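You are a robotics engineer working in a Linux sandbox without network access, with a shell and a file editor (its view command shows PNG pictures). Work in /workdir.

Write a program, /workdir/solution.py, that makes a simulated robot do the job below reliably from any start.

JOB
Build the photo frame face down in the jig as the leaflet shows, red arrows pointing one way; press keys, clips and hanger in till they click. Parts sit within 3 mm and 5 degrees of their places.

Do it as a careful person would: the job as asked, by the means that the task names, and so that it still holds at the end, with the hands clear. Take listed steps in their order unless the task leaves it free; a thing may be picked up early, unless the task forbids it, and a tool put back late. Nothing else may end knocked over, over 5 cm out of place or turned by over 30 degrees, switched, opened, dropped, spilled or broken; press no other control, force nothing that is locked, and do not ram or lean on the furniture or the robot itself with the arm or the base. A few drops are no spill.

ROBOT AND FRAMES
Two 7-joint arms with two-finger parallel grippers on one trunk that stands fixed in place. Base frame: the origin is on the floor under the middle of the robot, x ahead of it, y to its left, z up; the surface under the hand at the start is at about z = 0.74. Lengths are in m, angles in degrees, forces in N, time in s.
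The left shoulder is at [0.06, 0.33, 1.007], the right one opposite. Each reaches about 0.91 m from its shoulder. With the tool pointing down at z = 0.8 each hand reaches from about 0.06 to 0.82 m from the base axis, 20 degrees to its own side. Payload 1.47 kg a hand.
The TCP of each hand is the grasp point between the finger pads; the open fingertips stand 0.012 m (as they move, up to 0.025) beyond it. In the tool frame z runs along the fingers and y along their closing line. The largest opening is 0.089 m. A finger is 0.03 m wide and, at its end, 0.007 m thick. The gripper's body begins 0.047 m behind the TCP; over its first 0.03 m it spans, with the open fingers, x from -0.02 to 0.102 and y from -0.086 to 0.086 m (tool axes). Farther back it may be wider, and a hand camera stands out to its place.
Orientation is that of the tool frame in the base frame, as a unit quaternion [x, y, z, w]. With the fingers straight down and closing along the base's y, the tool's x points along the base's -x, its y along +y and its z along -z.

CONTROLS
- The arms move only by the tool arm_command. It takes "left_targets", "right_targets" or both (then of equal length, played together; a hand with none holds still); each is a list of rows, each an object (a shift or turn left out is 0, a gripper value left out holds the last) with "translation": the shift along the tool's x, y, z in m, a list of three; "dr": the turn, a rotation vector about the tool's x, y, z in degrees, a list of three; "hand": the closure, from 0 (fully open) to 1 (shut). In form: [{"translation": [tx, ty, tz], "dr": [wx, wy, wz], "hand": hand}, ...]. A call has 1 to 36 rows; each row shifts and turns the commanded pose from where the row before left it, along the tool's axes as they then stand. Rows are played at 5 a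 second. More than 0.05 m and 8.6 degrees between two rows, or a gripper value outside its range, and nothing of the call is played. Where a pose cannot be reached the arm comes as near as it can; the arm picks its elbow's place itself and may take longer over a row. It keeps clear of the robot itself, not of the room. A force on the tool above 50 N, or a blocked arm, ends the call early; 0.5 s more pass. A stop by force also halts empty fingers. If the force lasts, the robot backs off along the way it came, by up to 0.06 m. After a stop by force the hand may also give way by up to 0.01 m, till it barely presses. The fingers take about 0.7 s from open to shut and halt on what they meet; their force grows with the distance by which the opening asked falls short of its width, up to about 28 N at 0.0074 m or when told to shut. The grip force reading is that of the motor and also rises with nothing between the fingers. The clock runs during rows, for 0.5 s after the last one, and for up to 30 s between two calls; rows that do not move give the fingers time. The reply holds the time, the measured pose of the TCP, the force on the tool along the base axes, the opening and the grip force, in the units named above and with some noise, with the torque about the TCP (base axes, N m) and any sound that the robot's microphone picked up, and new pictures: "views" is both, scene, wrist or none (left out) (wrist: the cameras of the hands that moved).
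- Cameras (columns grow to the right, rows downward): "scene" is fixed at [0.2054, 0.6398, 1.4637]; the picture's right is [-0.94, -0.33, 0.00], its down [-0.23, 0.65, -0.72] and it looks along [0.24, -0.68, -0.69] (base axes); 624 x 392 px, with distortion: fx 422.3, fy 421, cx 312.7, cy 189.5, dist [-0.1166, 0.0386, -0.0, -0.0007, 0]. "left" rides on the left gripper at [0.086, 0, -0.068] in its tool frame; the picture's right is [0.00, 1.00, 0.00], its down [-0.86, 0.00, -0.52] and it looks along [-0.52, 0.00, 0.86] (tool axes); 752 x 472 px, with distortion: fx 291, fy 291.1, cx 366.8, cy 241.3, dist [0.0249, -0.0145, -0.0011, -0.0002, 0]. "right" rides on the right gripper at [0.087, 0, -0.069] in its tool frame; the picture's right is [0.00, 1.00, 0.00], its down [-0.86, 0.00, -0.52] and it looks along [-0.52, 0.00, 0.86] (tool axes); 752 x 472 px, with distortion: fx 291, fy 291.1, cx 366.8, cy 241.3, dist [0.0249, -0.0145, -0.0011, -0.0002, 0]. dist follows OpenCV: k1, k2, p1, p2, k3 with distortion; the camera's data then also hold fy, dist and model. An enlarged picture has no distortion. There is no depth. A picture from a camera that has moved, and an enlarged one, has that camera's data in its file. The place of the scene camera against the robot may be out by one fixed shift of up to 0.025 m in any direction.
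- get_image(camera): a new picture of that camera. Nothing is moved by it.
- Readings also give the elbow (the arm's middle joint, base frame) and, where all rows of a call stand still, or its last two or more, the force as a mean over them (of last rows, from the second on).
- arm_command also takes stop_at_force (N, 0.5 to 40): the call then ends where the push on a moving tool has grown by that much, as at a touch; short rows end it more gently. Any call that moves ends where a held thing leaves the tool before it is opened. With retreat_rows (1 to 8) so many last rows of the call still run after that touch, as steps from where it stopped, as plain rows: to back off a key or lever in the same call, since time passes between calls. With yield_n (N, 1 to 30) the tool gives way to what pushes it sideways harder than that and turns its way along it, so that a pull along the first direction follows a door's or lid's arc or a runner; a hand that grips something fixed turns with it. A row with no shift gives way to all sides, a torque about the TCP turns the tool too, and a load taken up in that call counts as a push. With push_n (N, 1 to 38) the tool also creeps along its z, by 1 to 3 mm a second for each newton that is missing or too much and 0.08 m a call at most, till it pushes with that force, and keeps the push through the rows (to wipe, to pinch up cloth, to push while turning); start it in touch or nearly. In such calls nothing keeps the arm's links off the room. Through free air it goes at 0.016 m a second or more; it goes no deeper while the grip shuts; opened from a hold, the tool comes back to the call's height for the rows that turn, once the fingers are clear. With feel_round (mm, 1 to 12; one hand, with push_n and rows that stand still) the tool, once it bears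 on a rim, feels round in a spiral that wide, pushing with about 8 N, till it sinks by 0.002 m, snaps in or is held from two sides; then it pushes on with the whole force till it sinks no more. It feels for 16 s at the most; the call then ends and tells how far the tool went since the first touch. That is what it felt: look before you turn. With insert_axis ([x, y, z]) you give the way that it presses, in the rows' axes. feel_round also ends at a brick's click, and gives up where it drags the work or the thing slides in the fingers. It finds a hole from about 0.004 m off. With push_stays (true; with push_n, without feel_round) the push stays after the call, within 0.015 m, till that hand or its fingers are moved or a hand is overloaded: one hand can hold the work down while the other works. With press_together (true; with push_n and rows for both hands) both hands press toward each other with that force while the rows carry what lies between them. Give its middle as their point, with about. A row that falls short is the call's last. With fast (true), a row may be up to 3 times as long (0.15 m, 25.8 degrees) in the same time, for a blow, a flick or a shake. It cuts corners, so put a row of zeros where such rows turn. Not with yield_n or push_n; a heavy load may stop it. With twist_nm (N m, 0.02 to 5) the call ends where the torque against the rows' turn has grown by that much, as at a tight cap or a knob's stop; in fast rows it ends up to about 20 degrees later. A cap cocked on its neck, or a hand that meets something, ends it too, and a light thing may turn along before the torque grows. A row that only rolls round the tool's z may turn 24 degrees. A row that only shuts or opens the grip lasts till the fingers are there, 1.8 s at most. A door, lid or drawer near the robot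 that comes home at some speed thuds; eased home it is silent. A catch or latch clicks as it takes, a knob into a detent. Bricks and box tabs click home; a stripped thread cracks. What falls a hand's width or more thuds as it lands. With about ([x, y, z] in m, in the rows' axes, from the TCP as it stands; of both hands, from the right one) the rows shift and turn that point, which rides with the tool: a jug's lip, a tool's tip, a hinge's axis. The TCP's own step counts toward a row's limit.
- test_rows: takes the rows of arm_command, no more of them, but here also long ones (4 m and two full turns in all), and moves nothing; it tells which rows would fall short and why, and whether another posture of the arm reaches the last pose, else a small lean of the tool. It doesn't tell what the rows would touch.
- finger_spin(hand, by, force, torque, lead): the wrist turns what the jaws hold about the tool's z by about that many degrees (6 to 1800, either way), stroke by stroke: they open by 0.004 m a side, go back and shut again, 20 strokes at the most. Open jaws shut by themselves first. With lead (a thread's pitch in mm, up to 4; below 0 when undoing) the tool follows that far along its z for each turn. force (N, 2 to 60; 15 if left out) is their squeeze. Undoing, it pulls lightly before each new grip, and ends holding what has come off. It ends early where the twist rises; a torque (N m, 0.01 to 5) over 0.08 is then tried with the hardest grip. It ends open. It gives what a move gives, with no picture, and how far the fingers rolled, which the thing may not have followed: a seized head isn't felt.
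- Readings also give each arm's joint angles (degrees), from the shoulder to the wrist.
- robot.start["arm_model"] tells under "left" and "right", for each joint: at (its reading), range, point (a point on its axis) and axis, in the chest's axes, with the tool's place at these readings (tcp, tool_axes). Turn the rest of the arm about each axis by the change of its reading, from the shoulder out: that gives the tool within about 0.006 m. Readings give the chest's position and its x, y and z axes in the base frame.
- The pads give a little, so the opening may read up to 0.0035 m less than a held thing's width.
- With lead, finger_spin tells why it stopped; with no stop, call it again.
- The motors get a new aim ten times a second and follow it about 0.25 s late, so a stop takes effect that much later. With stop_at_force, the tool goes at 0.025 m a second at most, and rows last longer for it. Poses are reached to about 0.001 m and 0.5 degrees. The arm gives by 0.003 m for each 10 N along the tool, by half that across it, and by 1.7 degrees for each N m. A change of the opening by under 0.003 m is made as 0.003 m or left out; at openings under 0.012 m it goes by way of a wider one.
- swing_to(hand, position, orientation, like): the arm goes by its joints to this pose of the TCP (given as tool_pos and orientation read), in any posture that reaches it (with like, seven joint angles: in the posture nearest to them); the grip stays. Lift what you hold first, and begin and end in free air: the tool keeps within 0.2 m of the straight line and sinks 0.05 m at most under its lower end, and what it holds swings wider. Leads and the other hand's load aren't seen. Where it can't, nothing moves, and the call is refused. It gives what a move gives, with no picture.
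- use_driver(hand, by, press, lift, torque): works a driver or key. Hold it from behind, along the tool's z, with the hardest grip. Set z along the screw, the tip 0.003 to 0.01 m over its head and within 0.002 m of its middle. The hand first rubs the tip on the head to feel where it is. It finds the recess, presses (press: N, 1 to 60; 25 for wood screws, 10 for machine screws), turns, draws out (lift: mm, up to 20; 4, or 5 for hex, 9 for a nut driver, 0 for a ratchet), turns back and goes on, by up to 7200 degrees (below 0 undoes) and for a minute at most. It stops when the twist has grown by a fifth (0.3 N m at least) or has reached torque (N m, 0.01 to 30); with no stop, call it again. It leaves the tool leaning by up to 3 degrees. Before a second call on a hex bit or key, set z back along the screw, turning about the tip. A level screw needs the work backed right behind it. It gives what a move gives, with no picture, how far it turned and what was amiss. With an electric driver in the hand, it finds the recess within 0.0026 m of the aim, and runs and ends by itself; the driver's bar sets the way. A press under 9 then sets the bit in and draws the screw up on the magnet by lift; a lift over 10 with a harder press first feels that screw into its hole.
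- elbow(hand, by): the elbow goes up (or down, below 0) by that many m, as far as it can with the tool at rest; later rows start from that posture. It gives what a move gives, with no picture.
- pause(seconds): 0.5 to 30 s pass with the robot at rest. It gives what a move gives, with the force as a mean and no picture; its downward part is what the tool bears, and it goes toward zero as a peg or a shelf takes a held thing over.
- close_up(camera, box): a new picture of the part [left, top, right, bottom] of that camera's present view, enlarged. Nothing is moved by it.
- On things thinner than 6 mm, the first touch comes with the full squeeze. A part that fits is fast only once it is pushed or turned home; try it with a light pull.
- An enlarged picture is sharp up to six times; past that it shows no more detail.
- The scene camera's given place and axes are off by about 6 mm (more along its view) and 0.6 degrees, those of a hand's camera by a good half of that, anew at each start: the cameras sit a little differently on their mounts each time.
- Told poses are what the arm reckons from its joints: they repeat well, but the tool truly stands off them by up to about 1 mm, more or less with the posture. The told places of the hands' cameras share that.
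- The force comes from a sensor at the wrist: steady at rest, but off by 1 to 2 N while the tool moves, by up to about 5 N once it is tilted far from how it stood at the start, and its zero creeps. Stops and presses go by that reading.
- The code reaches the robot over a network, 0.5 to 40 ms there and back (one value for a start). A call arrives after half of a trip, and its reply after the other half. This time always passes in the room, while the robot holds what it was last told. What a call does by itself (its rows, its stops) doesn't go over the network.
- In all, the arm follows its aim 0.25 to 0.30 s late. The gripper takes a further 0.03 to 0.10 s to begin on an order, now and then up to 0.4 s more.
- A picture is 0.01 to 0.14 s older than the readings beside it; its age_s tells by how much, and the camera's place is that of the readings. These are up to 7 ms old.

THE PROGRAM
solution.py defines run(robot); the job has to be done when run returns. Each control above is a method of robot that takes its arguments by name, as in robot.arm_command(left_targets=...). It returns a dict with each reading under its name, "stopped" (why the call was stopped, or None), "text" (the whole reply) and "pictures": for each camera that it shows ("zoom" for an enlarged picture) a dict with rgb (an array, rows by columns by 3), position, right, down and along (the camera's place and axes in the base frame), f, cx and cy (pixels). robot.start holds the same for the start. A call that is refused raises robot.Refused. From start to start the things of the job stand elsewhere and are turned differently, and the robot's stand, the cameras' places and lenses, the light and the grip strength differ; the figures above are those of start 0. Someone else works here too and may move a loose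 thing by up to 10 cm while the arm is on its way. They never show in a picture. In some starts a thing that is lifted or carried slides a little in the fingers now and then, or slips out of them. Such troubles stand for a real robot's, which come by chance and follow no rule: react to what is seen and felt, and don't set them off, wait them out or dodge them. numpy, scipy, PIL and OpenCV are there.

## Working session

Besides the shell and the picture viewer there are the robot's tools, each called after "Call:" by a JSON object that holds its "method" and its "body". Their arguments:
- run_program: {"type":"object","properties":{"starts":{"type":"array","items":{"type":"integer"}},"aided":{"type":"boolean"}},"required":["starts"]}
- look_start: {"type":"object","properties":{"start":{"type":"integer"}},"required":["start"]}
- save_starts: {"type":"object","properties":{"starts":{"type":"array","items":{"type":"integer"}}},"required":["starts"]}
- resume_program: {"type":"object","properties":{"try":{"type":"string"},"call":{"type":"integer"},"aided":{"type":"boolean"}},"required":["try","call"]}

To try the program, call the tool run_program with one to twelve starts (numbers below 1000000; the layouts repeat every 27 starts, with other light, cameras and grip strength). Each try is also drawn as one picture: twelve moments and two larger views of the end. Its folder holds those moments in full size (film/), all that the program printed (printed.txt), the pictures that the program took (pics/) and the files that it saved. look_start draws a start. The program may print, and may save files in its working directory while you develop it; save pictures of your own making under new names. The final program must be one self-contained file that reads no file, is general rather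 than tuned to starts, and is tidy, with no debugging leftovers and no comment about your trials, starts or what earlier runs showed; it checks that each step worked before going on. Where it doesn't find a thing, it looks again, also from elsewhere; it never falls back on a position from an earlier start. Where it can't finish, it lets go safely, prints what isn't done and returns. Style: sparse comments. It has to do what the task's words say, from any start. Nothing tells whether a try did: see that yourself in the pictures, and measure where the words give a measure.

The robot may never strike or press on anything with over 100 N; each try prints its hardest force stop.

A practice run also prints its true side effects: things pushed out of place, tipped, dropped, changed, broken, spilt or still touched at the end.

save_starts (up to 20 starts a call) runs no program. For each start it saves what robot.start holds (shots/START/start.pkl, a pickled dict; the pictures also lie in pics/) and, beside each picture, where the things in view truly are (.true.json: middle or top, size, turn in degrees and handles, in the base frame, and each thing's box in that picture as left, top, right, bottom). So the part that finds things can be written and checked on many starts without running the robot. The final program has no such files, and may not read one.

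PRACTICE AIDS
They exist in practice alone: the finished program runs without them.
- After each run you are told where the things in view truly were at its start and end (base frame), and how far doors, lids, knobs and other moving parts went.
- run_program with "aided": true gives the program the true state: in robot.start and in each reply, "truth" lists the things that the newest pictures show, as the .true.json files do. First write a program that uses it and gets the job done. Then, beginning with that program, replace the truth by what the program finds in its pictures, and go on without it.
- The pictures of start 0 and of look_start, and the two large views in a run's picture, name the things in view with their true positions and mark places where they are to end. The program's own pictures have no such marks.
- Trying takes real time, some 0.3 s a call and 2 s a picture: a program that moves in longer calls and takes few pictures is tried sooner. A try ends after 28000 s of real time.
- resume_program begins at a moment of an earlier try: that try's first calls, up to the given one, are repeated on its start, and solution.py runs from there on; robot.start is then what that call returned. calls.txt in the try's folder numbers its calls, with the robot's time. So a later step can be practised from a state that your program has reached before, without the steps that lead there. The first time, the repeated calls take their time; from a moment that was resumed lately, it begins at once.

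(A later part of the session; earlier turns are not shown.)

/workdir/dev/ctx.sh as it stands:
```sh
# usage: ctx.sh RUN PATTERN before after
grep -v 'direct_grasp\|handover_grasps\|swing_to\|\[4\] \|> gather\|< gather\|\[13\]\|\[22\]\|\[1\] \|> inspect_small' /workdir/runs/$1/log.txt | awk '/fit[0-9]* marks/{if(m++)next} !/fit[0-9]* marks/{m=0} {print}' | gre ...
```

Call:
{"method": "run_program", "body": {"starts": [294,295,296,297,298,299,300,301,302,303,304,305]}}

```text
start 294: the program ran to its end; ended at 2077 s after 1231 calls; force stops 0; side effects: none; picture: runs/052_start294/film.png
truly, at the start (base frame, m): short frame rail middle [0.455, 0.105, 0.759], turned 0.0 degrees; long frame rail middle [0.503, 0.013, 0.759], turned -170.0 degrees; short frame rail middle [0.522, 0.184, 0.759], turned -176.0 degrees; long frame rail middle [0.585, 0.272, 0.759], turned 175.0 degrees; small glass pane middle [0.53, -0.347, 0.775], turned 0.0 degrees; mounted photo middle [0.4, -0.347, 0.775], turned 0.0 degrees; photo back middle [0.47, -0.502, 0.776], turned -90.0 degrees; bow tie key middle [0.25, 0.014, 0.745], turned -102.0 degrees; back clip middle [0.241, -0.484, 0.745], turned 88.0 degrees; bow tie key middle [0.337, 0.227, 0.755], turned 178.0 degrees; back clip middle [0.256, -0.023, 0.745], turned -19.0 degrees; bow tie key middle [0.295, 0.014, 0.755], turned 97.0 degrees; back clip middle [0.308, -0.555, 0.754], turned 91.0 degrees; bow tie key middle [0.349, 0.191, 0.755], turned -40.0 degrees; back clip middle [0.285, -0.46, 0.754], turned 60.0 degrees; toothed brass hanger middle [0.582, -0.473, 0.754], turned -69.0 degrees
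truly, at the end (base frame, m): short frame rail middle [0.535, -0.132, 0.768], turned -90.0 degrees; long frame rail middle [0.446, -0.196, 0.768], turned -180.0 degrees; short frame rail middle [0.357, -0.132, 0.768], turned 90.0 degrees; long frame rail middle [0.445, -0.068, 0.768], turned 0.0 degrees; small glass pane middle [0.445, -0.131, 0.771], turned -90.0 degrees; mounted photo middle [0.445, -0.131, 0.773], turned -90.0 degrees; photo back middle [0.446, -0.132, 0.776], turned -90.0 degrees; bow tie key middle [0.354, -0.065, 0.772], turned 90.0 degrees; back clip middle [0.525, -0.132, 0.78], turned -90.0 degrees; bow tie key middle [0.354, -0.199, 0.772], turned -1.0 degrees; back clip middle [0.446, -0.186, 0.78], turned -180.0 degrees; bow tie key middle [0.538, -0.199, 0.772], turned 90.0 degrees; back clip middle [0.367, -0.132, 0.78], turned 90.0 degrees; bow tie key middle [0.537, -0.064, 0.772], turned 179.0 degrees; back clip middle [0.445, -0.078, 0.78], turned 0.0 degrees; toothed brass hanger middle [0.496, -0.132, 0.779], turned -90.0 degrees
Looking again: the key was the wrong way up.
The frame is built.
calls 1231 pics 166 t 2077 cpu 60 real 2174

start 295: the program ran to its end; ended at 2969 s after 1695 calls; force stops 0; side effects: none; picture: runs/052_start295/film.png
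truly, at the start (base frame, m): short frame rail middle [0.555, 0.155, 0.759], turned 0.0 degrees; long frame rail middle [0.555, 0.083, 0.759], turned 0.0 degrees; short frame rail middle [0.555, 0.227, 0.759], turned 0.0 degrees; long frame rail middle [0.592, 0.354, 0.759], turned 134.0 degrees; small glass pane middle [0.63, -0.297, 0.775], turned 0.0 degrees; mounted photo middle [0.5, -0.297, 0.775], turned 0.0 degrees; photo back middle [0.57, -0.452, 0.776], turned -90.0 degrees; bow tie key middle [0.402, 0.117, 0.755], turned 67.0 degrees; back clip middle [0.334, -0.212, 0.745], turned -176.0 degrees; bow tie key middle [0.47, 0.281, 0.755], turned -1.0 degrees; back clip middle [0.357, -0.453, 0.745], turned -155.0 degrees; bow tie key middle [0.355, 0.147, 0.746], turned -127.0 degrees; back clip middle [0.368, -0.344, 0.754], turned 24.0 degrees; bow tie key middle [0.357, 0.362, 0.745], turned -105.0 degrees; back clip middle [0.445, -0.37, 0.754], turned -111.0 degrees; toothed brass hanger middle [0.483, -0.46, 0.754], turned 81.0 degrees
truly, at the end (base frame, m): short frame rail middle [0.633, -0.08, 0.768], turned -90.0 degrees; long frame rail middle [0.544, -0.145, 0.768], turned -180.0 degrees; short frame rail middle [0.455, -0.081, 0.768], turned 90.0 degrees; long frame rail middle [0.544, -0.017, 0.768], turned 0.0 degrees; mounted photo middle [0.545, -0.08, 0.773], turned -90.0 degrees; photo back middle [0.543, -0.081, 0.776], turned -90.0 degrees; bow tie key middle [0.636, -0.147, 0.772], turned 90.0 degrees; back clip middle [0.544, -0.027, 0.78], turned 0.0 degrees; bow tie key middle [0.636, -0.014, 0.772], turned 1.0 degrees; back clip middle [0.465, -0.081, 0.78], turned 90.0 degrees; bow tie key middle [0.452, -0.148, 0.772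], turned -179.0 degrees; back clip middle [0.623, -0.081, 0.78], turned -90.0 degrees; bow tie key middle [0.452, -0.014, 0.772], turned 90.0 degrees; back clip middle [0.544, -0.135, 0.78], turned -180.0 degrees; toothed brass hanger middle [0.593, -0.081, 0.779], turned -90.0 degrees; keepsake plate middle [0.383, 0.538, 0.75], turned -90.0 degrees
Looking again: the short rail is not where it was.
Looking again: the key was the wrong way up.
Looking again: the back slipped out.
Looking again: the clip slipped out.
Looking again: the clip does not go in.
Looking again: the clip slipped out.
Looking again: the clip slipped out.
Looking again: the clip slipped out.
The frame is built.
calls 1695 pics 238 t 2969 cpu 187 real 3421

start 296: the program ran to its end; ended at 1948 s after 1165 calls; force stops 0; side effects: none; picture: runs/052_start296/film.png
truly, at the start (base frame, m): short frame rail middle [0.555, 0.155, 0.759], turned 0.0 degrees; long frame rail middle [0.555, 0.083, 0.759], turned 0.0 degrees; short frame rail middle [0.604, 0.246, 0.759], turned -162.0 degrees; long frame rail middle [0.508, 0.366, 0.755], turned 167.0 degrees; small glass pane middle [0.63, -0.297, 0.775], turned 0.0 degrees; mounted photo middle [0.5, -0.297, 0.775], turned 0.0 degrees; photo back middle [0.57, -0.452, 0.776], turned -90.0 degrees; bow tie key middle [0.381, 0.108, 0.755], turned -83.0 degrees; back clip middle [0.614, -0.209, 0.754], turned -71.0 degrees; bow tie key middle [0.495, 0.27, 0.755], turned 22.0 degrees; back clip middle [0.44, -0.267, 0.754], turned 162.0 degrees; bow tie key middle [0.354, 0.327, 0.746], turned 151.0 degrees; back clip middle [0.342, -0.433, 0.745], turned 159.0 degrees; bow tie key middle [0.451, 0.253, 0.755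], turned 98.0 degrees; back clip middle [0.376, -0.066, 0.754], turned -6.0 degrees; toothed brass hanger middle [0.353, -0.246, 0.744], turned 66.0 degrees
truly, at the end (base frame, m): short frame rail middle [0.634, -0.082, 0.768], turned -90.0 degrees; long frame rail middle [0.545, -0.018, 0.768], turned 0.0 degrees; short frame rail middle [0.456, -0.082, 0.768], turned 90.0 degrees; long frame rail middle [0.545, -0.146, 0.768], turned -180.0 degrees; small glass pane middle [0.546, -0.083, 0.771], turned 90.0 degrees; mounted photo middle [0.546, -0.082, 0.773], turned -90.0 degrees; photo back middle [0.545, -0.083, 0.776], turned -90.0 degrees; bow tie key middle [0.638, -0.149, 0.772], turned -91.0 degrees; back clip middle [0.545, -0.136, 0.78], turned -180.0 degrees; bow tie key middle [0.637, -0.015, 0.772], turned 0.0 degrees; back clip middle [0.624, -0.082, 0.78], turned -90.0 degrees; bow tie key middle [0.453, -0.015, 0.772], turned 91.0 degrees; back clip middle [0.466, -0.082, 0.78], turned 90.0 degrees; bow tie key middle [0.453, -0.15, 0.772], turned 0.0 degrees; back clip middle [0.545, -0.028, 0.78], turned 0.0 degrees; toothed brass hanger middle [0.595, -0.083, 0.779], turned -89.0 degrees
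Looking again: the fingers did not close on the key.
The frame is built.
calls 1165 pics 162 t 1948 cpu 67 real 1997

start 297: the program ran to its end; ended at 1881 s after 1105 calls; force stops 0; side effects: none; picture: runs/052_start297/film.png
truly, at the start (base frame, m): short frame rail middle [0.555, 0.155, 0.759], turned 0.0 degrees; long frame rail middle [0.555, 0.083, 0.759], turned 0.0 degrees; short frame rail middle [0.555, 0.227, 0.759], turned 0.0 degrees; long frame rail middle [0.555, 0.299, 0.759], turned 0.0 degrees; small glass pane middle [0.63, -0.297, 0.775], turned 0.0 degrees; mounted photo middle [0.5, -0.297, 0.775], turned 0.0 degrees; photo back middle [0.57, -0.452, 0.776], turned -90.0 degrees; bow tie key middle [0.511, 0.342, 0.755], turned -149.0 degrees; back clip middle [0.334, 0.028, 0.745], turned 136.0 degrees; bow tie key middle [0.377, 0.052, 0.755], turned 133.0 degrees; back clip middle [0.334, -0.396, 0.745], turned -170.0 degrees; bow tie key middle [0.379, 0.261, 0.755], turned -180.0 degrees; back clip middle [0.426, -0.48, 0.754], turned 168.0 degrees; bow tie key middle [0.407, 0.323, 0.755], turned -90.0 degrees; back clip middle [0.485, -0.458, 0.754], turned -148.0 degrees; toothed brass hanger middle [0.663, -0.413, 0.754], turned 42.0 degrees
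truly, at the end (base frame, m): short frame rail middle [0.635, -0.083, 0.768], turned -90.0 degrees; long frame rail middle [0.545, -0.147, 0.768], turned 180.0 degrees; short frame rail middle [0.456, -0.082, 0.768], turned 90.0 degrees; long frame rail middle [0.545, -0.018, 0.768], turned 0.0 degrees; small glass pane middle [0.546, -0.083, 0.771], turned 90.0 degrees; mounted photo middle [0.546, -0.082, 0.773], turned -90.0 degrees; photo back middle [0.545, -0.083, 0.776], turned -90.0 degrees; bow tie key middle [0.453, -0.015, 0.772], turned 90.0 degrees; back clip middle [0.545, -0.137, 0.78], turned -180.0 degrees; bow tie key middle [0.638, -0.15, 0.772], turned 90.0 degrees; back clip middle [0.545, -0.028, 0.78], turned 0.0 degrees; bow tie key middle [0.637, -0.016, 0.772], turned 0.0 degrees; back clip middle [0.466, -0.082, 0.78], turned 90.0 degrees; bow tie key middle [0.453, -0.149, 0.772], turned 0.0 degrees; back clip middle [0.625, -0.083, 0.78], turned -90.0 degrees; toothed brass hanger middle [0.595, -0.083, 0.779], turned 90.0 degrees
Looking again: the short rail slipped out.
Looking again: the hanger has slid in the fingers.
The frame is built.
calls 1104 pics 164 t 1881 cpu 103 real 2006

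start 298: the program ran to its end; ended at 1710 s after 1053 calls; force stops 0; side effects: none; picture: runs/052_start298/film.png
truly, at the start (base frame, m): short frame rail middle [0.505, 0.205, 0.759], turned 0.0 degrees; long frame rail middle [0.295, 0.081, 0.75], turned 90.0 degrees; short frame rail middle [0.505, 0.277, 0.759], turned 0.0 degrees; long frame rail middle [0.505, 0.349, 0.759], turned 0.0 degrees; small glass pane middle [0.58, -0.247, 0.775], turned 0.0 degrees; mounted photo middle [0.45, -0.247, 0.775], turned 0.0 degrees; photo back middle [0.52, -0.402, 0.776], turned -90.0 degrees; bow tie key middle [0.396, 0.255, 0.755], turned -106.0 degrees; back clip middle [0.292, -0.157, 0.745], turned -178.0 degrees; bow tie key middle [0.347, 0.412, 0.746], turned 49.0 degrees; back clip middle [0.614, -0.419, 0.754], turned 125.0 degrees; bow tie key middle [0.328, 0.291, 0.755], turned 20.0 degrees; back clip middle [0.608, -0.393, 0.754], turned -77.0 degrees; bow tie key middle [0.594, 0.395, 0.755], turned -54.0 degrees; back clip middle [0.574, -0.16, 0.754], turned 130.0 degrees; toothed brass hanger middle [0.513, -0.48, 0.748], turned 124.0 degrees
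truly, at the end (base frame, m): short frame rail middle [0.585, -0.033, 0.768], turned -90.0 degrees; long frame rail middle [0.496, -0.097, 0.768], turned -180.0 degrees; short frame rail middle [0.407, -0.032, 0.768], turned 90.0 degrees; long frame rail middle [0.496, 0.032, 0.768], turned 0.0 degrees; small glass pane middle [0.496, -0.034, 0.771], turned 90.0 degrees; mounted photo middle [0.496, -0.032, 0.773], turned -90.0 degrees; photo back middle [0.495, -0.033, 0.776], turned -90.0 degrees; back clip middle [0.496, 0.022, 0.78], turned 0.0 degrees; bow tie key middle [0.404, 0.035, 0.772], turned 91.0 degrees; back clip middle [0.417, -0.032, 0.78], turned 90.0 degrees; bow tie key middle [0.404, -0.1, 0.772], turned 179.0 degrees; back clip middle [0.575, -0.033, 0.78], turned -90.0 degrees; bow tie key middle [0.588, 0.035, 0.772], turned 179.0 degrees; back clip middle [0.496, -0.087, 0.78], turned -180.0 degrees; toothed brass hanger middle [0.545, -0.033, 0.779], turned -90.0 degrees; keepsake button middle [0.333, 0.488, 0.75], turned -90.0 degrees
The frame is built.
calls 1053 pics 150 t 1710 cpu 51 real 1827

start 299: the program ran to its end; ended at 2128 s after 1199 calls; force stops 0; side effects: none; picture: runs/052_start299/film.png
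truly, at the start (base frame, m): short frame rail middle [0.455, 0.155, 0.759], turned 0.0 degrees; long frame rail middle [0.455, 0.083, 0.759], turned 0.0 degrees; short frame rail middle [0.52, 0.218, 0.759], turned 173.0 degrees; long frame rail middle [0.412, 0.364, 0.759], turned 130.0 degrees; small glass pane middle [0.53, -0.297, 0.775], turned 0.0 degrees; mounted photo middle [0.4, -0.297, 0.775], turned 0.0 degrees; photo back middle [0.47, -0.452, 0.776], turned -90.0 degrees; bow tie key middle [0.336, 0.136, 0.755], turned -129.0 degrees; back clip middle [0.258, -0.034, 0.746], turned -180.0 degrees; bow tie key middle [0.267, 0.36, 0.745], turned -9.0 degrees; back clip middle [0.37, -0.451, 0.754], turned -58.0 degrees; bow tie key middle [0.253, 0.267, 0.746], turned 113.0 degrees; back clip middle [0.434, -0.208, 0.754], turned -96.0 degrees; bow tie key middle [0.337, 0.238, 0.755], turned 15.0 degrees; back clip middle [0.301, -0.452, 0.764], turned 20.0 degrees; toothed brass hanger middle [0.247, -0.205, 0.744], turned -125.0 degrees
truly, at the end (base frame, m): short frame rail middle [0.533, -0.082, 0.768], turned -90.0 degrees; long frame rail middle [0.444, -0.146, 0.768], turned -180.0 degrees; short frame rail middle [0.355, -0.082, 0.768], turned 90.0 degrees; long frame rail middle [0.444, -0.018, 0.768], turned 0.0 degrees; small glass pane middle [0.443, -0.083, 0.771], turned 90.0 degrees; mounted photo middle [0.443, -0.081, 0.773], turned -90.0 degrees; photo back middle [0.443, -0.081, 0.776], turned -90.0 degrees; bow tie key middle [0.536, -0.149, 0.772], turned 90.0 degrees; back clip middle [0.444, -0.028, 0.78], turned 0.0 degrees; bow tie key middle [0.352, -0.015, 0.772], turned 90.0 degrees; back clip middle [0.523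, -0.082, 0.78], turned -90.0 degrees; bow tie key middle [0.352, -0.149, 0.772], turned 178.0 degrees; back clip middle [0.444, -0.136, 0.78], turned 180.0 degrees; bow tie key middle [0.536, -0.015, 0.772], turned -179.0 degrees; back clip middle [0.365, -0.082, 0.78], turned 90.0 degrees; toothed brass hanger middle [0.493, -0.081, 0.779], turned 91.0 degrees
Looking again: the long rail slipped out.
Looking again: the long rail slipped out.
The frame is built.
calls 1199 pics 174 t 2128 cpu 115 real 2222

start 300: the program ran to its end; ended at 2441 s after 1361 calls; force stops 0; side effects: none; picture: runs/052_start300/film.png
truly, at the start (base frame, m): short frame rail middle [0.605, 0.205, 0.759], turned 0.0 degrees; long frame rail middle [0.605, 0.133, 0.759], turned 0.0 degrees; short frame rail middle [0.605, 0.277, 0.759], turned 0.0 degrees; long frame rail middle [0.638, 0.391, 0.759], turned 179.0 degrees; small glass pane middle [0.68, -0.247, 0.775], turned 0.0 degrees; mounted photo middle [0.55, -0.247, 0.775], turned 0.0 degrees; photo back middle [0.62, -0.402, 0.776], turned -90.0 degrees; bow tie key middle [0.495, 0.257, 0.755], turned 106.0 degrees; back clip middle [0.383, -0.411, 0.745], turned 68.0 degrees; bow tie key middle [0.4, 0.11, 0.746], turned -116.0 degrees; back clip middle [0.47, -0.476, 0.741], turned -105.0 degrees; bow tie key middle [0.686, 0.332, 0.755], turned -81.0 degrees; back clip middle [0.717, -0.416, 0.754], turned 30.0 degrees; bow tie key middle [0.744, 0.135, 0.755], turned -61.0 degrees; back clip middle [0.514, -0.378, 0.754], turned -42.0 degrees; toothed brass hanger middle [0.402, -0.143, 0.75], turned -166.0 degrees
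truly, at the end (base frame, m): short frame rail middle [0.684, -0.032, 0.768], turned -90.0 degrees; long frame rail middle [0.595, -0.096, 0.768], turned 180.0 degrees; short frame rail middle [0.506, -0.031, 0.768], turned 90.0 degrees; long frame rail middle [0.596, 0.032, 0.768], turned 0.0 degrees; small glass pane middle [0.596, -0.031, 0.771], turned 90.0 degrees; mounted photo middle [0.595, -0.032, 0.773], turned -90.0 degrees; photo back middle [0.595, -0.032, 0.776], turned -90.0 degrees; bow tie key middle [0.504, 0.036, 0.772], turned -90.0 degrees; back clip middle [0.674, -0.032, 0.78], turned -90.0 degrees; bow tie key middle [0.503, -0.098, 0.772], turned 179.0 degrees; back clip middle [0.516, -0.031, 0.78], turned 90.0 degrees; bow tie key middle [0.688, 0.035, 0.772], turned -179.0 degrees; back clip middle [0.596, 0.022, 0.78], turned 0.0 degrees; bow tie key middle [0.687, -0.099, 0.772], turned -90.0 degrees; back clip middle [0.595, -0.086, 0.78], turned 180.0 degrees; toothed brass hanger middle [0.645, -0.032, 0.779], turned -90.0 degrees
Looking again: the short rail is not where it was.
Looking again: the key slipped out.
Looking again: the key was the wrong way up.
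Looking again: the clip slipped out.
Looking again: the clip slipped out.
Looking again: the clip slipped out.
The frame is built.
calls 1361 pics 218 t 2441 cpu 121 real 2487

start 301: the program ran to its end; ended at 2299 s after 1312 calls; force stops 0; side effects: none; picture: runs/052_start301/film.png
truly, at the start (base frame, m): short frame rail middle [0.655, 0.255, 0.759], turned 0.0 degrees; long frame rail middle [0.655, 0.183, 0.759], turned 0.0 degrees; short frame rail middle [0.615, 0.322, 0.759], turned 11.0 degrees; long frame rail middle [0.548, 0.433, 0.759], turned -172.0 degrees; small glass pane middle [0.73, -0.197, 0.775], turned 0.0 degrees; mounted photo middle [0.6, -0.197, 0.775], turned 0.0 degrees; photo back middle [0.67, -0.352, 0.776], turned -90.0 degrees; bow tie key middle [0.453, 0.13, 0.745], turned -77.0 degrees; back clip middle [0.538, -0.306, 0.754], turned -25.0 degrees; bow tie key middle [0.48, 0.191, 0.755], turned 60.0 degrees; back clip middle [0.453, 0.016, 0.745], turned -65.0 degrees; bow tie key middle [0.518, 0.254, 0.755], turned 127.0 degrees; back clip middle [0.561, -0.398, 0.754], turned -63.0 degrees; bow tie key middle [0.765, 0.236, 0.755], turned -144.0 degrees; back clip middle [0.453, -0.072, 0.748], turned 166.0 degrees; toothed brass hanger middle [0.667, -0.234, 0.754], turned 76.0 degrees
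truly, at the end (base frame, m): short frame rail middle [0.734, 0.017, 0.768], turned -90.0 degrees; long frame rail middle [0.645, -0.047, 0.768], turned -180.0 degrees; short frame rail middle [0.556, 0.017, 0.768], turned 90.0 degrees; long frame rail middle [0.645, 0.081, 0.768], turned 0.0 degrees; small glass pane middle [0.645, 0.018, 0.771], turned 90.0 degrees; mounted photo middle [0.645, 0.016, 0.773], turned -90.0 degrees; photo back middle [0.646, 0.016, 0.776], turned -90.0 degrees; bow tie key middle [0.553, 0.084, 0.772], turned 91.0 degrees; back clip middle [0.724, 0.017, 0.78], turned -90.0 degrees; bow tie key middle [0.553, -0.05, 0.772], turned 1.0 degrees; back clip middle [0.645, 0.071, 0.78], turned 0.0 degrees; bow tie key middle [0.737, 0.085, 0.772], turned -180.0 degrees; back clip middle [0.566, 0.017, 0.78], turned 90.0 degrees; back clip middle [0.645, -0.037, 0.78], turned -180.0 degrees; toothed brass hanger middle [0.696, 0.017, 0.779], turned -90.0 degrees; keepsake button middle [0.483, 0.538, 0.75], turned -90.0 degrees
Looking again: the key was the wrong way up.
The frame is built.
calls 1312 pics 188 t 2299 cpu 148 real 2548

start 302: the program ran to its end; ended at 2701 s after 1492 calls; force stops 0; side effects: none; picture: runs/052_start302/film.png
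truly, at the start (base frame, m): short frame rail middle [0.605, 0.305, 0.759], turned 0.0 degrees; long frame rail middle [0.605, 0.233, 0.759], turned 0.0 degrees; short frame rail middle [0.605, 0.377, 0.759], turned 0.0 degrees; long frame rail middle [0.605, 0.449, 0.759], turned 0.0 degrees; small glass pane middle [0.68, -0.147, 0.775], turned 0.0 degrees; mounted photo middle [0.55, -0.147, 0.775], turned 0.0 degrees; photo back middle [0.62, -0.302, 0.776], turned -90.0 degrees; bow tie key middle [0.613, 0.494, 0.755], turned -109.0 degrees; back clip middle [0.498, -0.308, 0.754], turned 177.0 degrees; bow tie key middle [0.491, 0.317, 0.755], turned 150.0 degrees; back clip middle [0.489, -0.246, 0.754], turned 149.0 degrees; bow tie key middle [0.406, 0.166, 0.745], turned 106.0 degrees; back clip middle [0.734, -0.273, 0.754], turned 31.0 degrees; bow tie key middle [0.429, 0.12, 0.755], turned -59.0 degrees; back clip middle [0.4, -0.02, 0.745], turned -8.0 degrees; toothed brass hanger middle [0.595, -0.371, 0.749], turned 46.0 degrees
truly, at the end (base frame, m): short frame rail middle [0.685, 0.069, 0.768], turned -90.0 degrees; long frame rail middle [0.596, 0.005, 0.768], turned 180.0 degrees; short frame rail middle [0.507, 0.069, 0.768], turned 90.0 degrees; long frame rail middle [0.596, 0.133, 0.768], turned 0.0 degrees; small glass pane middle [0.595, 0.069, 0.771], turned -90.0 degrees; mounted photo middle [0.595, 0.069, 0.773], turned -90.0 degrees; photo back middle [0.595, 0.07, 0.776], turned -90.0 degrees; bow tie key middle [0.504, 0.002, 0.772], turned 180.0 degrees; back clip middle [0.517, 0.069, 0.78], turned 90.0 degrees; bow tie key middle [0.688, 0.136, 0.772], turned 180.0 degrees; back clip middle [0.596, 0.123, 0.78],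 turned 1.0 degrees; bow tie key middle [0.504, 0.136, 0.772], turned 88.0 degrees; back clip middle [0.675, 0.069, 0.78], turned -90.0 degrees; bow tie key middle [0.688, 0.002, 0.772], turned -90.0 degrees; back clip middle [0.596, 0.015, 0.78], turned 180.0 degrees; toothed brass hanger middle [0.645, 0.069, 0.779], turned 89.0 degrees
Looking again: the key was the wrong way up.
Looking again: the clip has slid in the fingers.
Looking again: the hanger slipped out.
The frame is built.
calls 1492 pics 230 t 2701 cpu 215 real 2991

start 303: the program ran to its end; ended at 2345 s after 1297 calls; force stops 0; side effects: photo clip on the floor; picture: runs/052_start303/film.png
truly, at the start (base frame, m): short frame rail middle [0.455, 0.105, 0.759], turned 0.0 degrees; long frame rail middle [0.455, 0.033, 0.759], turned 0.0 degrees; short frame rail middle [0.455, 0.177, 0.759], turned 0.0 degrees; long frame rail middle [0.444, 0.278, 0.759], turned 173.0 degrees; small glass pane middle [0.53, -0.347, 0.775], turned 0.0 degrees; mounted photo middle [0.4, -0.347, 0.775], turned 0.0 degrees; photo back middle [0.47, -0.502, 0.776], turned -90.0 degrees; back clip middle [0.248, -0.511, 0.745], turned -169.0 degrees; bow tie key middle [0.281, 0.202, 0.755], turned -25.0 degrees; back clip middle [0.231, -0.3, 0.745], turned 128.0 degrees; back clip middle [0.275, -0.457, 0.754], turned 24.0 degrees; toothed brass hanger middle [0.336, -0.493, 0.754], turned -70.0 degrees; joining jig middle [0.445, -0.132, 0.76], turned -90.0 degrees; photo frame job board middle [0.43, -0.132, 0.757], turned -90.0 degrees; leaflet middle [0.75, -0.192, 0.873], turned -85.0 degrees
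truly, at the end (base frame, m): short frame rail middle [0.534, -0.131, 0.768], turned -90.0 degrees; long frame rail middle [0.445, -0.195, 0.768], turned 180.0 degrees; short frame rail middle [0.356, -0.131, 0.768], turned 90.0 degrees; long frame rail middle [0.446, -0.067, 0.768], turned 0.0 degrees; small glass pane middle [0.444, -0.132, 0.771], turned -90.0 degrees; mounted photo middle [0.445, -0.132, 0.773], turned -90.0 degrees; photo back middle [0.445, -0.131, 0.776], turned -90.0 degrees; bow tie key middle [0.538, -0.064, 0.772], turned -179.0 degrees; back clip middle [0.581, -0.522, 0.005], turned -131.0 degrees; back clip middle [0.446, -0.077, 0.78], turned 0.0 degrees; bow tie key middle [0.537, -0.198, 0.772], turned -90.0 degrees; back clip middle [0.445, -0.185, 0.78], turned -180.0 degrees; back clip middle [0.524, -0.131, 0.78], turned -90.0 degrees; toothed brass hanger middle [0.336, -0.493, 0.754], turned -70.0 degrees; keepsake plate middle [0.283, 0.488, 0.75], turned -90.0 degrees; peg holder middle [0.283, 0.448, 0.744], turned -90.0 degrees
Looking again: the long rail slipped out.
Looking again: the clip slipped out.
Stopped: no clip is to be seen.
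Not done: clip 4, hanger.
calls 1297 pics 227 t 2345 cpu 216 real 2365

start 304: the program ran to its end; ended at 2030 s after 1212 calls; force stops 0; side effects: none; picture: runs/052_start304/film.png
truly, at the start (base frame, m): short frame rail middle [0.655, 0.255, 0.759], turned 0.0 degrees; long frame rail middle [0.606, 0.186, 0.759], turned 1.0 degrees; short frame rail middle [0.676, 0.325, 0.759], turned 9.0 degrees; long frame rail middle [0.655, 0.399, 0.759], turned 0.0 degrees; small glass pane middle [0.73, -0.197, 0.775], turned 0.0 degrees; mounted photo middle [0.6, -0.197, 0.775], turned 0.0 degrees; photo back middle [0.67, -0.352, 0.776], turned -90.0 degrees; bow tie key middle [0.472, 0.358, 0.755], turned 13.0 degrees; back clip middle [0.762, -0.316, 0.754], turned 54.0 degrees; bow tie key middle [0.569, 0.462, 0.745], turned -178.0 degrees; back clip middle [0.664, -0.105, 0.754], turned 76.0 degrees; bow tie key middle [0.472, 0.166, 0.755], turned -19.0 degrees; back clip middle [0.56, -0.312, 0.754], turned 57.0 degrees; bow tie key middle [0.542, 0.318, 0.755], turned 138.0 degrees; back clip middle [0.433, -0.409, 0.745], turned 173.0 degrees; toothed brass hanger middle [0.487, -0.417, 0.752], turned 87.0 degrees
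truly, at the end (base frame, m): short frame rail middle [0.734, 0.017, 0.768], turned -90.0 degrees; long frame rail middle [0.644, -0.047, 0.768], turned 180.0 degrees; short frame rail middle [0.556, 0.018, 0.768], turned 90.0 degrees; long frame rail middle [0.645, 0.082, 0.768], turned 0.0 degrees; small glass pane middle [0.645, 0.017, 0.771], turned 90.0 degrees; mounted photo middle [0.645, 0.017, 0.773], turned -90.0 degrees; photo back middle [0.644, 0.017, 0.776], turned -90.0 degrees; back clip middle [0.724, 0.018, 0.78], turned -90.0 degrees; bow tie key middle [0.553, 0.085, 0.772], turned 90.0 degrees; back clip middle [0.645, -0.037, 0.78], turned 180.0 degrees; bow tie key middle [0.736, -0.05, 0.772], turned -90.0 degrees; back clip middle [0.645, 0.072, 0.78], turned 0.0 degrees; bow tie key middle [0.737, 0.085, 0.772], turned -179.0 degrees; back clip middle [0.566, 0.018, 0.78], turned 90.0 degrees; toothed brass hanger middle [0.694, 0.017, 0.779], turned 91.0 degrees; keepsake button middle [0.483, 0.538, 0.75], turned -90.0 degrees
Looking again: the key was the wrong way up.
The frame is built.
calls 1206 pics 160 t 2030 cpu 55 real 2147

start 305: the program ran to its end; ended at 2321 s after 1322 calls; force stops 0; side effects: none; picture: runs/052_start305/film.png
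truly, at the start (base frame, m): short frame rail middle [0.455, 0.105, 0.759], turned 0.0 degrees; long frame rail middle [0.352, 0.038, 0.759], turned 176.0 degrees; short frame rail middle [0.339, 0.172, 0.759], turned 5.0 degrees; long frame rail middle [0.455, 0.249, 0.759], turned 0.0 degrees; small glass pane middle [0.53, -0.347, 0.775], turned 0.0 degrees; mounted photo middle [0.4, -0.347, 0.775], turned 0.0 degrees; photo back middle [0.47, -0.502, 0.776], turned -90.0 degrees; bow tie key middle [0.25, 0.238, 0.745], turned 76.0 degrees; back clip middle [0.285, -0.067, 0.754], turned -15.0 degrees; bow tie key middle [0.495, 0.31, 0.746], turned 57.0 degrees; back clip middle [0.235, -0.52, 0.745], turned 104.0 degrees; bow tie key middle [0.338, 0.112, 0.755], turned -28.0 degrees; back clip middle [0.247, -0.369, 0.748], turned 156.0 degrees; bow tie key middle [0.503, 0.206, 0.755], turned -88.0 degrees; back clip middle [0.272, -0.158, 0.754], turned 28.0 degrees; toothed brass hanger middle [0.414, -0.577, 0.744], turned -180.0 degrees
truly, at the end (base frame, m): short frame rail middle [0.534, -0.131, 0.768], turned -90.0 degrees; long frame rail middle [0.445, -0.195, 0.768], turned -180.0 degrees; short frame rail middle [0.356, -0.131, 0.768], turned 90.0 degrees; long frame rail middle [0.446, -0.067, 0.768], turned 0.0 degrees; small glass pane middle [0.445, -0.131, 0.771], turned -90.0 degrees; mounted photo middle [0.446, -0.132, 0.773], turned -90.0 degrees; photo back middle [0.446, -0.131, 0.776], turned -90.0 degrees; bow tie key middle [0.354, -0.198, 0.772], turned 180.0 degrees; back clip middle [0.446, -0.077, 0.78], turned 0.0 degrees; bow tie key middle [0.354, -0.064, 0.772], turned 91.0 degrees; back clip middle [0.366, -0.131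, 0.78], turned 90.0 degrees; bow tie key middle [0.537, -0.198, 0.772], turned -90.0 degrees; back clip middle [0.524, -0.131, 0.78], turned -90.0 degrees; bow tie key middle [0.538, -0.064, 0.772], turned -179.0 degrees; back clip middle [0.445, -0.185, 0.78], turned -180.0 degrees; toothed brass hanger middle [0.496, -0.131, 0.779], turned 91.0 degrees
Looking again: the key was the wrong way up.
Looking again: the clip slipped out.
Looking again: the clip slipped out.
The frame is built.
calls 1322 pics 192 t 2321 cpu 121 real 2407
```

```bash
cd /workdir; bash dev/ctx.sh 052_start303 'clip slipped' 40 6 | cut -c1-220
```

```text
 # 838 r [3.5] [548.6 -443.6 774.9] [-0.4, 0.6, 0.6] 0.01 
 shut 0.0032 [-0.4 0.6 0.5]
 # 842 r [12] [549.9 -444. 782.5] [-0.5, 0.5, 0.2] 0.0032 
> hand_over #843 <G right w3.4 0.59 z[0.96 0. 0.27] in[18.13 0. 20.91]> <G left w4.9 1.97 z[0. 0. -1.] in[4. 0. 27.41]> T[476. -135. 848.]
 fit152 clip [v117 v118] 0.87 [-0.41 -0.65 -0.2 ] [-0.9 -0.12 0.64] 
 # 859 l [3.5] [480.7 -113.9 868.1] [1.2, 1.2, 1.1] 0.0108 
 shut 0.0052 [0.9 1.8 1.8]
> put_small #868 left T[0. 61. 30.]
 fit153 marks [v119 v120] 1.00 [-0.08 0.64 -0.22] [0.02 0.02 -0.11] 
 fit160 clip [v121] 0.66 [-0.16 0.16 0.09] [0.36 -1.13 -0.69] 
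 fit161 clip [v121] 0.65 [0.69 -0.2 0.09] [-0.25 -0.8 -0.36] 
 fit162 clip [v121] 0.61 [-1.49 0.11 -0.14] [-0.06 3. -0.8 ] 
 wiggle [-0.3 1.8 -3.3] [0. -0.6 0.4]
 pecks clip left 1 [0.2 -0.6 6.1]
 # 884 l [30] [445.6 -64.7 804.5] [-2.0, 1.9, 32.1] 0.0048 heard: snap
 push True [-2.0, 1.9, 32.1] [-1.1 -0.2 -1.4] [0.8 -2.3 0.2]
< put_small True 0.4s
> pick #888 <clip [-170. -325. 5.] up [-0.96 -0.06 -0.27] > <G right w3.4 0.84 z[0.99 0. 0.1 ] in[17.23 0. 20.93]>
 fit165 clip [v122 v123] 0.97 [-0.52 0.2 -0.33] [-0.58 0.78 -0.16] 
 # 899 r [3.5] [260.8 -464.8 777.7] [-0.2, 0.3, 0.6] 0.01 
 shut 0.0032 [-0.2 0.4 0.4]
 # 903 r [12] [261.8 -463.9 786.7] [-0.2, 0.3, 0.5] 0.0032 
> hand_over #904 <G right w3.4 0.84 z[0.99 0. 0.1 ] in[17.23 0. 20.93]> <G left w4.9 1.92 z[0. 0. -1.] in[8. 0. 27.41]> T[488. -135. 846.]
 fit166 clip [v124 v125] 0.88 [-1.14 -0.27 -0.65] [-1.17 -1.26 -0.56] 
 # 918 l [3.5] [480.2 -113.9 865. ] [0.9, 0.8, 0.9] 0.0108 
 shut 0.0052 [1. -0.1 2.3]
> put_small #925 left T[86. -0. 30.]
 fit167 marks [v126 v127] 0.96 [0.49 1.02 0.52] [-0.08 -0.08 -0.11] 
 fit174 clip [v128] 0.84 [0.08 -0.03 0.2 ] [0.05 1.75 -0.03] 
 pecks clip left 1 [-0.2 -0.3 0. ]
 push True [-2.3, 1.5, 23.1] [-0.2 0.2 -1.2] [-0.1 0.2 0.5]
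< put_small True 0.3s
> pick #944 <clip [-198. -380. -4.] up [0.96 -0.07 -0.28] > <G right w3.4 0.89 z[-0.99 0. 0.11] in[17.23 0. 21.19]>
 fit175 clip [v129 v130] 0.94 [-0.12 0.86 0.18] [0.56 1.04 -0.06] 
 # 959 r [3.5] [231.5 -511.9 769.3] [-0.4, 0.5, 0.4] 0.01 
 shut 0.0032 [-0.4 0.6 0.3]
 # 963 r [12] [232.2 -512.6 779.1] [-0.2, 0.5, 0.2] 0.0032 
> hand_over #964 <G right w3.4 0.89 z[-0.99 0. 0.11] in[17.23 0. 21.19]> <G left w4.9 1.97 z[0. 0. -1.] in[4. 0. 27.41]> T[484. -135. 846.]
 # 965 r [] [330.8 -374.5 833.8] [-0.4, 0.3, 0.4] 0.0 stopped in row 6 (right hand): the held thing left the tool
 # 966 r pause [] [330.9 -374.6 833.8] [-0.5, 0.3, 0.1] 0.0 heard: thud, thud
!!! Looking again: the clip slipped out.
 < inspect_small None 13.1s
 < inspect_small None 12.7s
 < inspect_small None 13.1s
 < inspect_small None 13.8s
 < inspect_small None 13.7s
 < inspect_small None 13.7s
```

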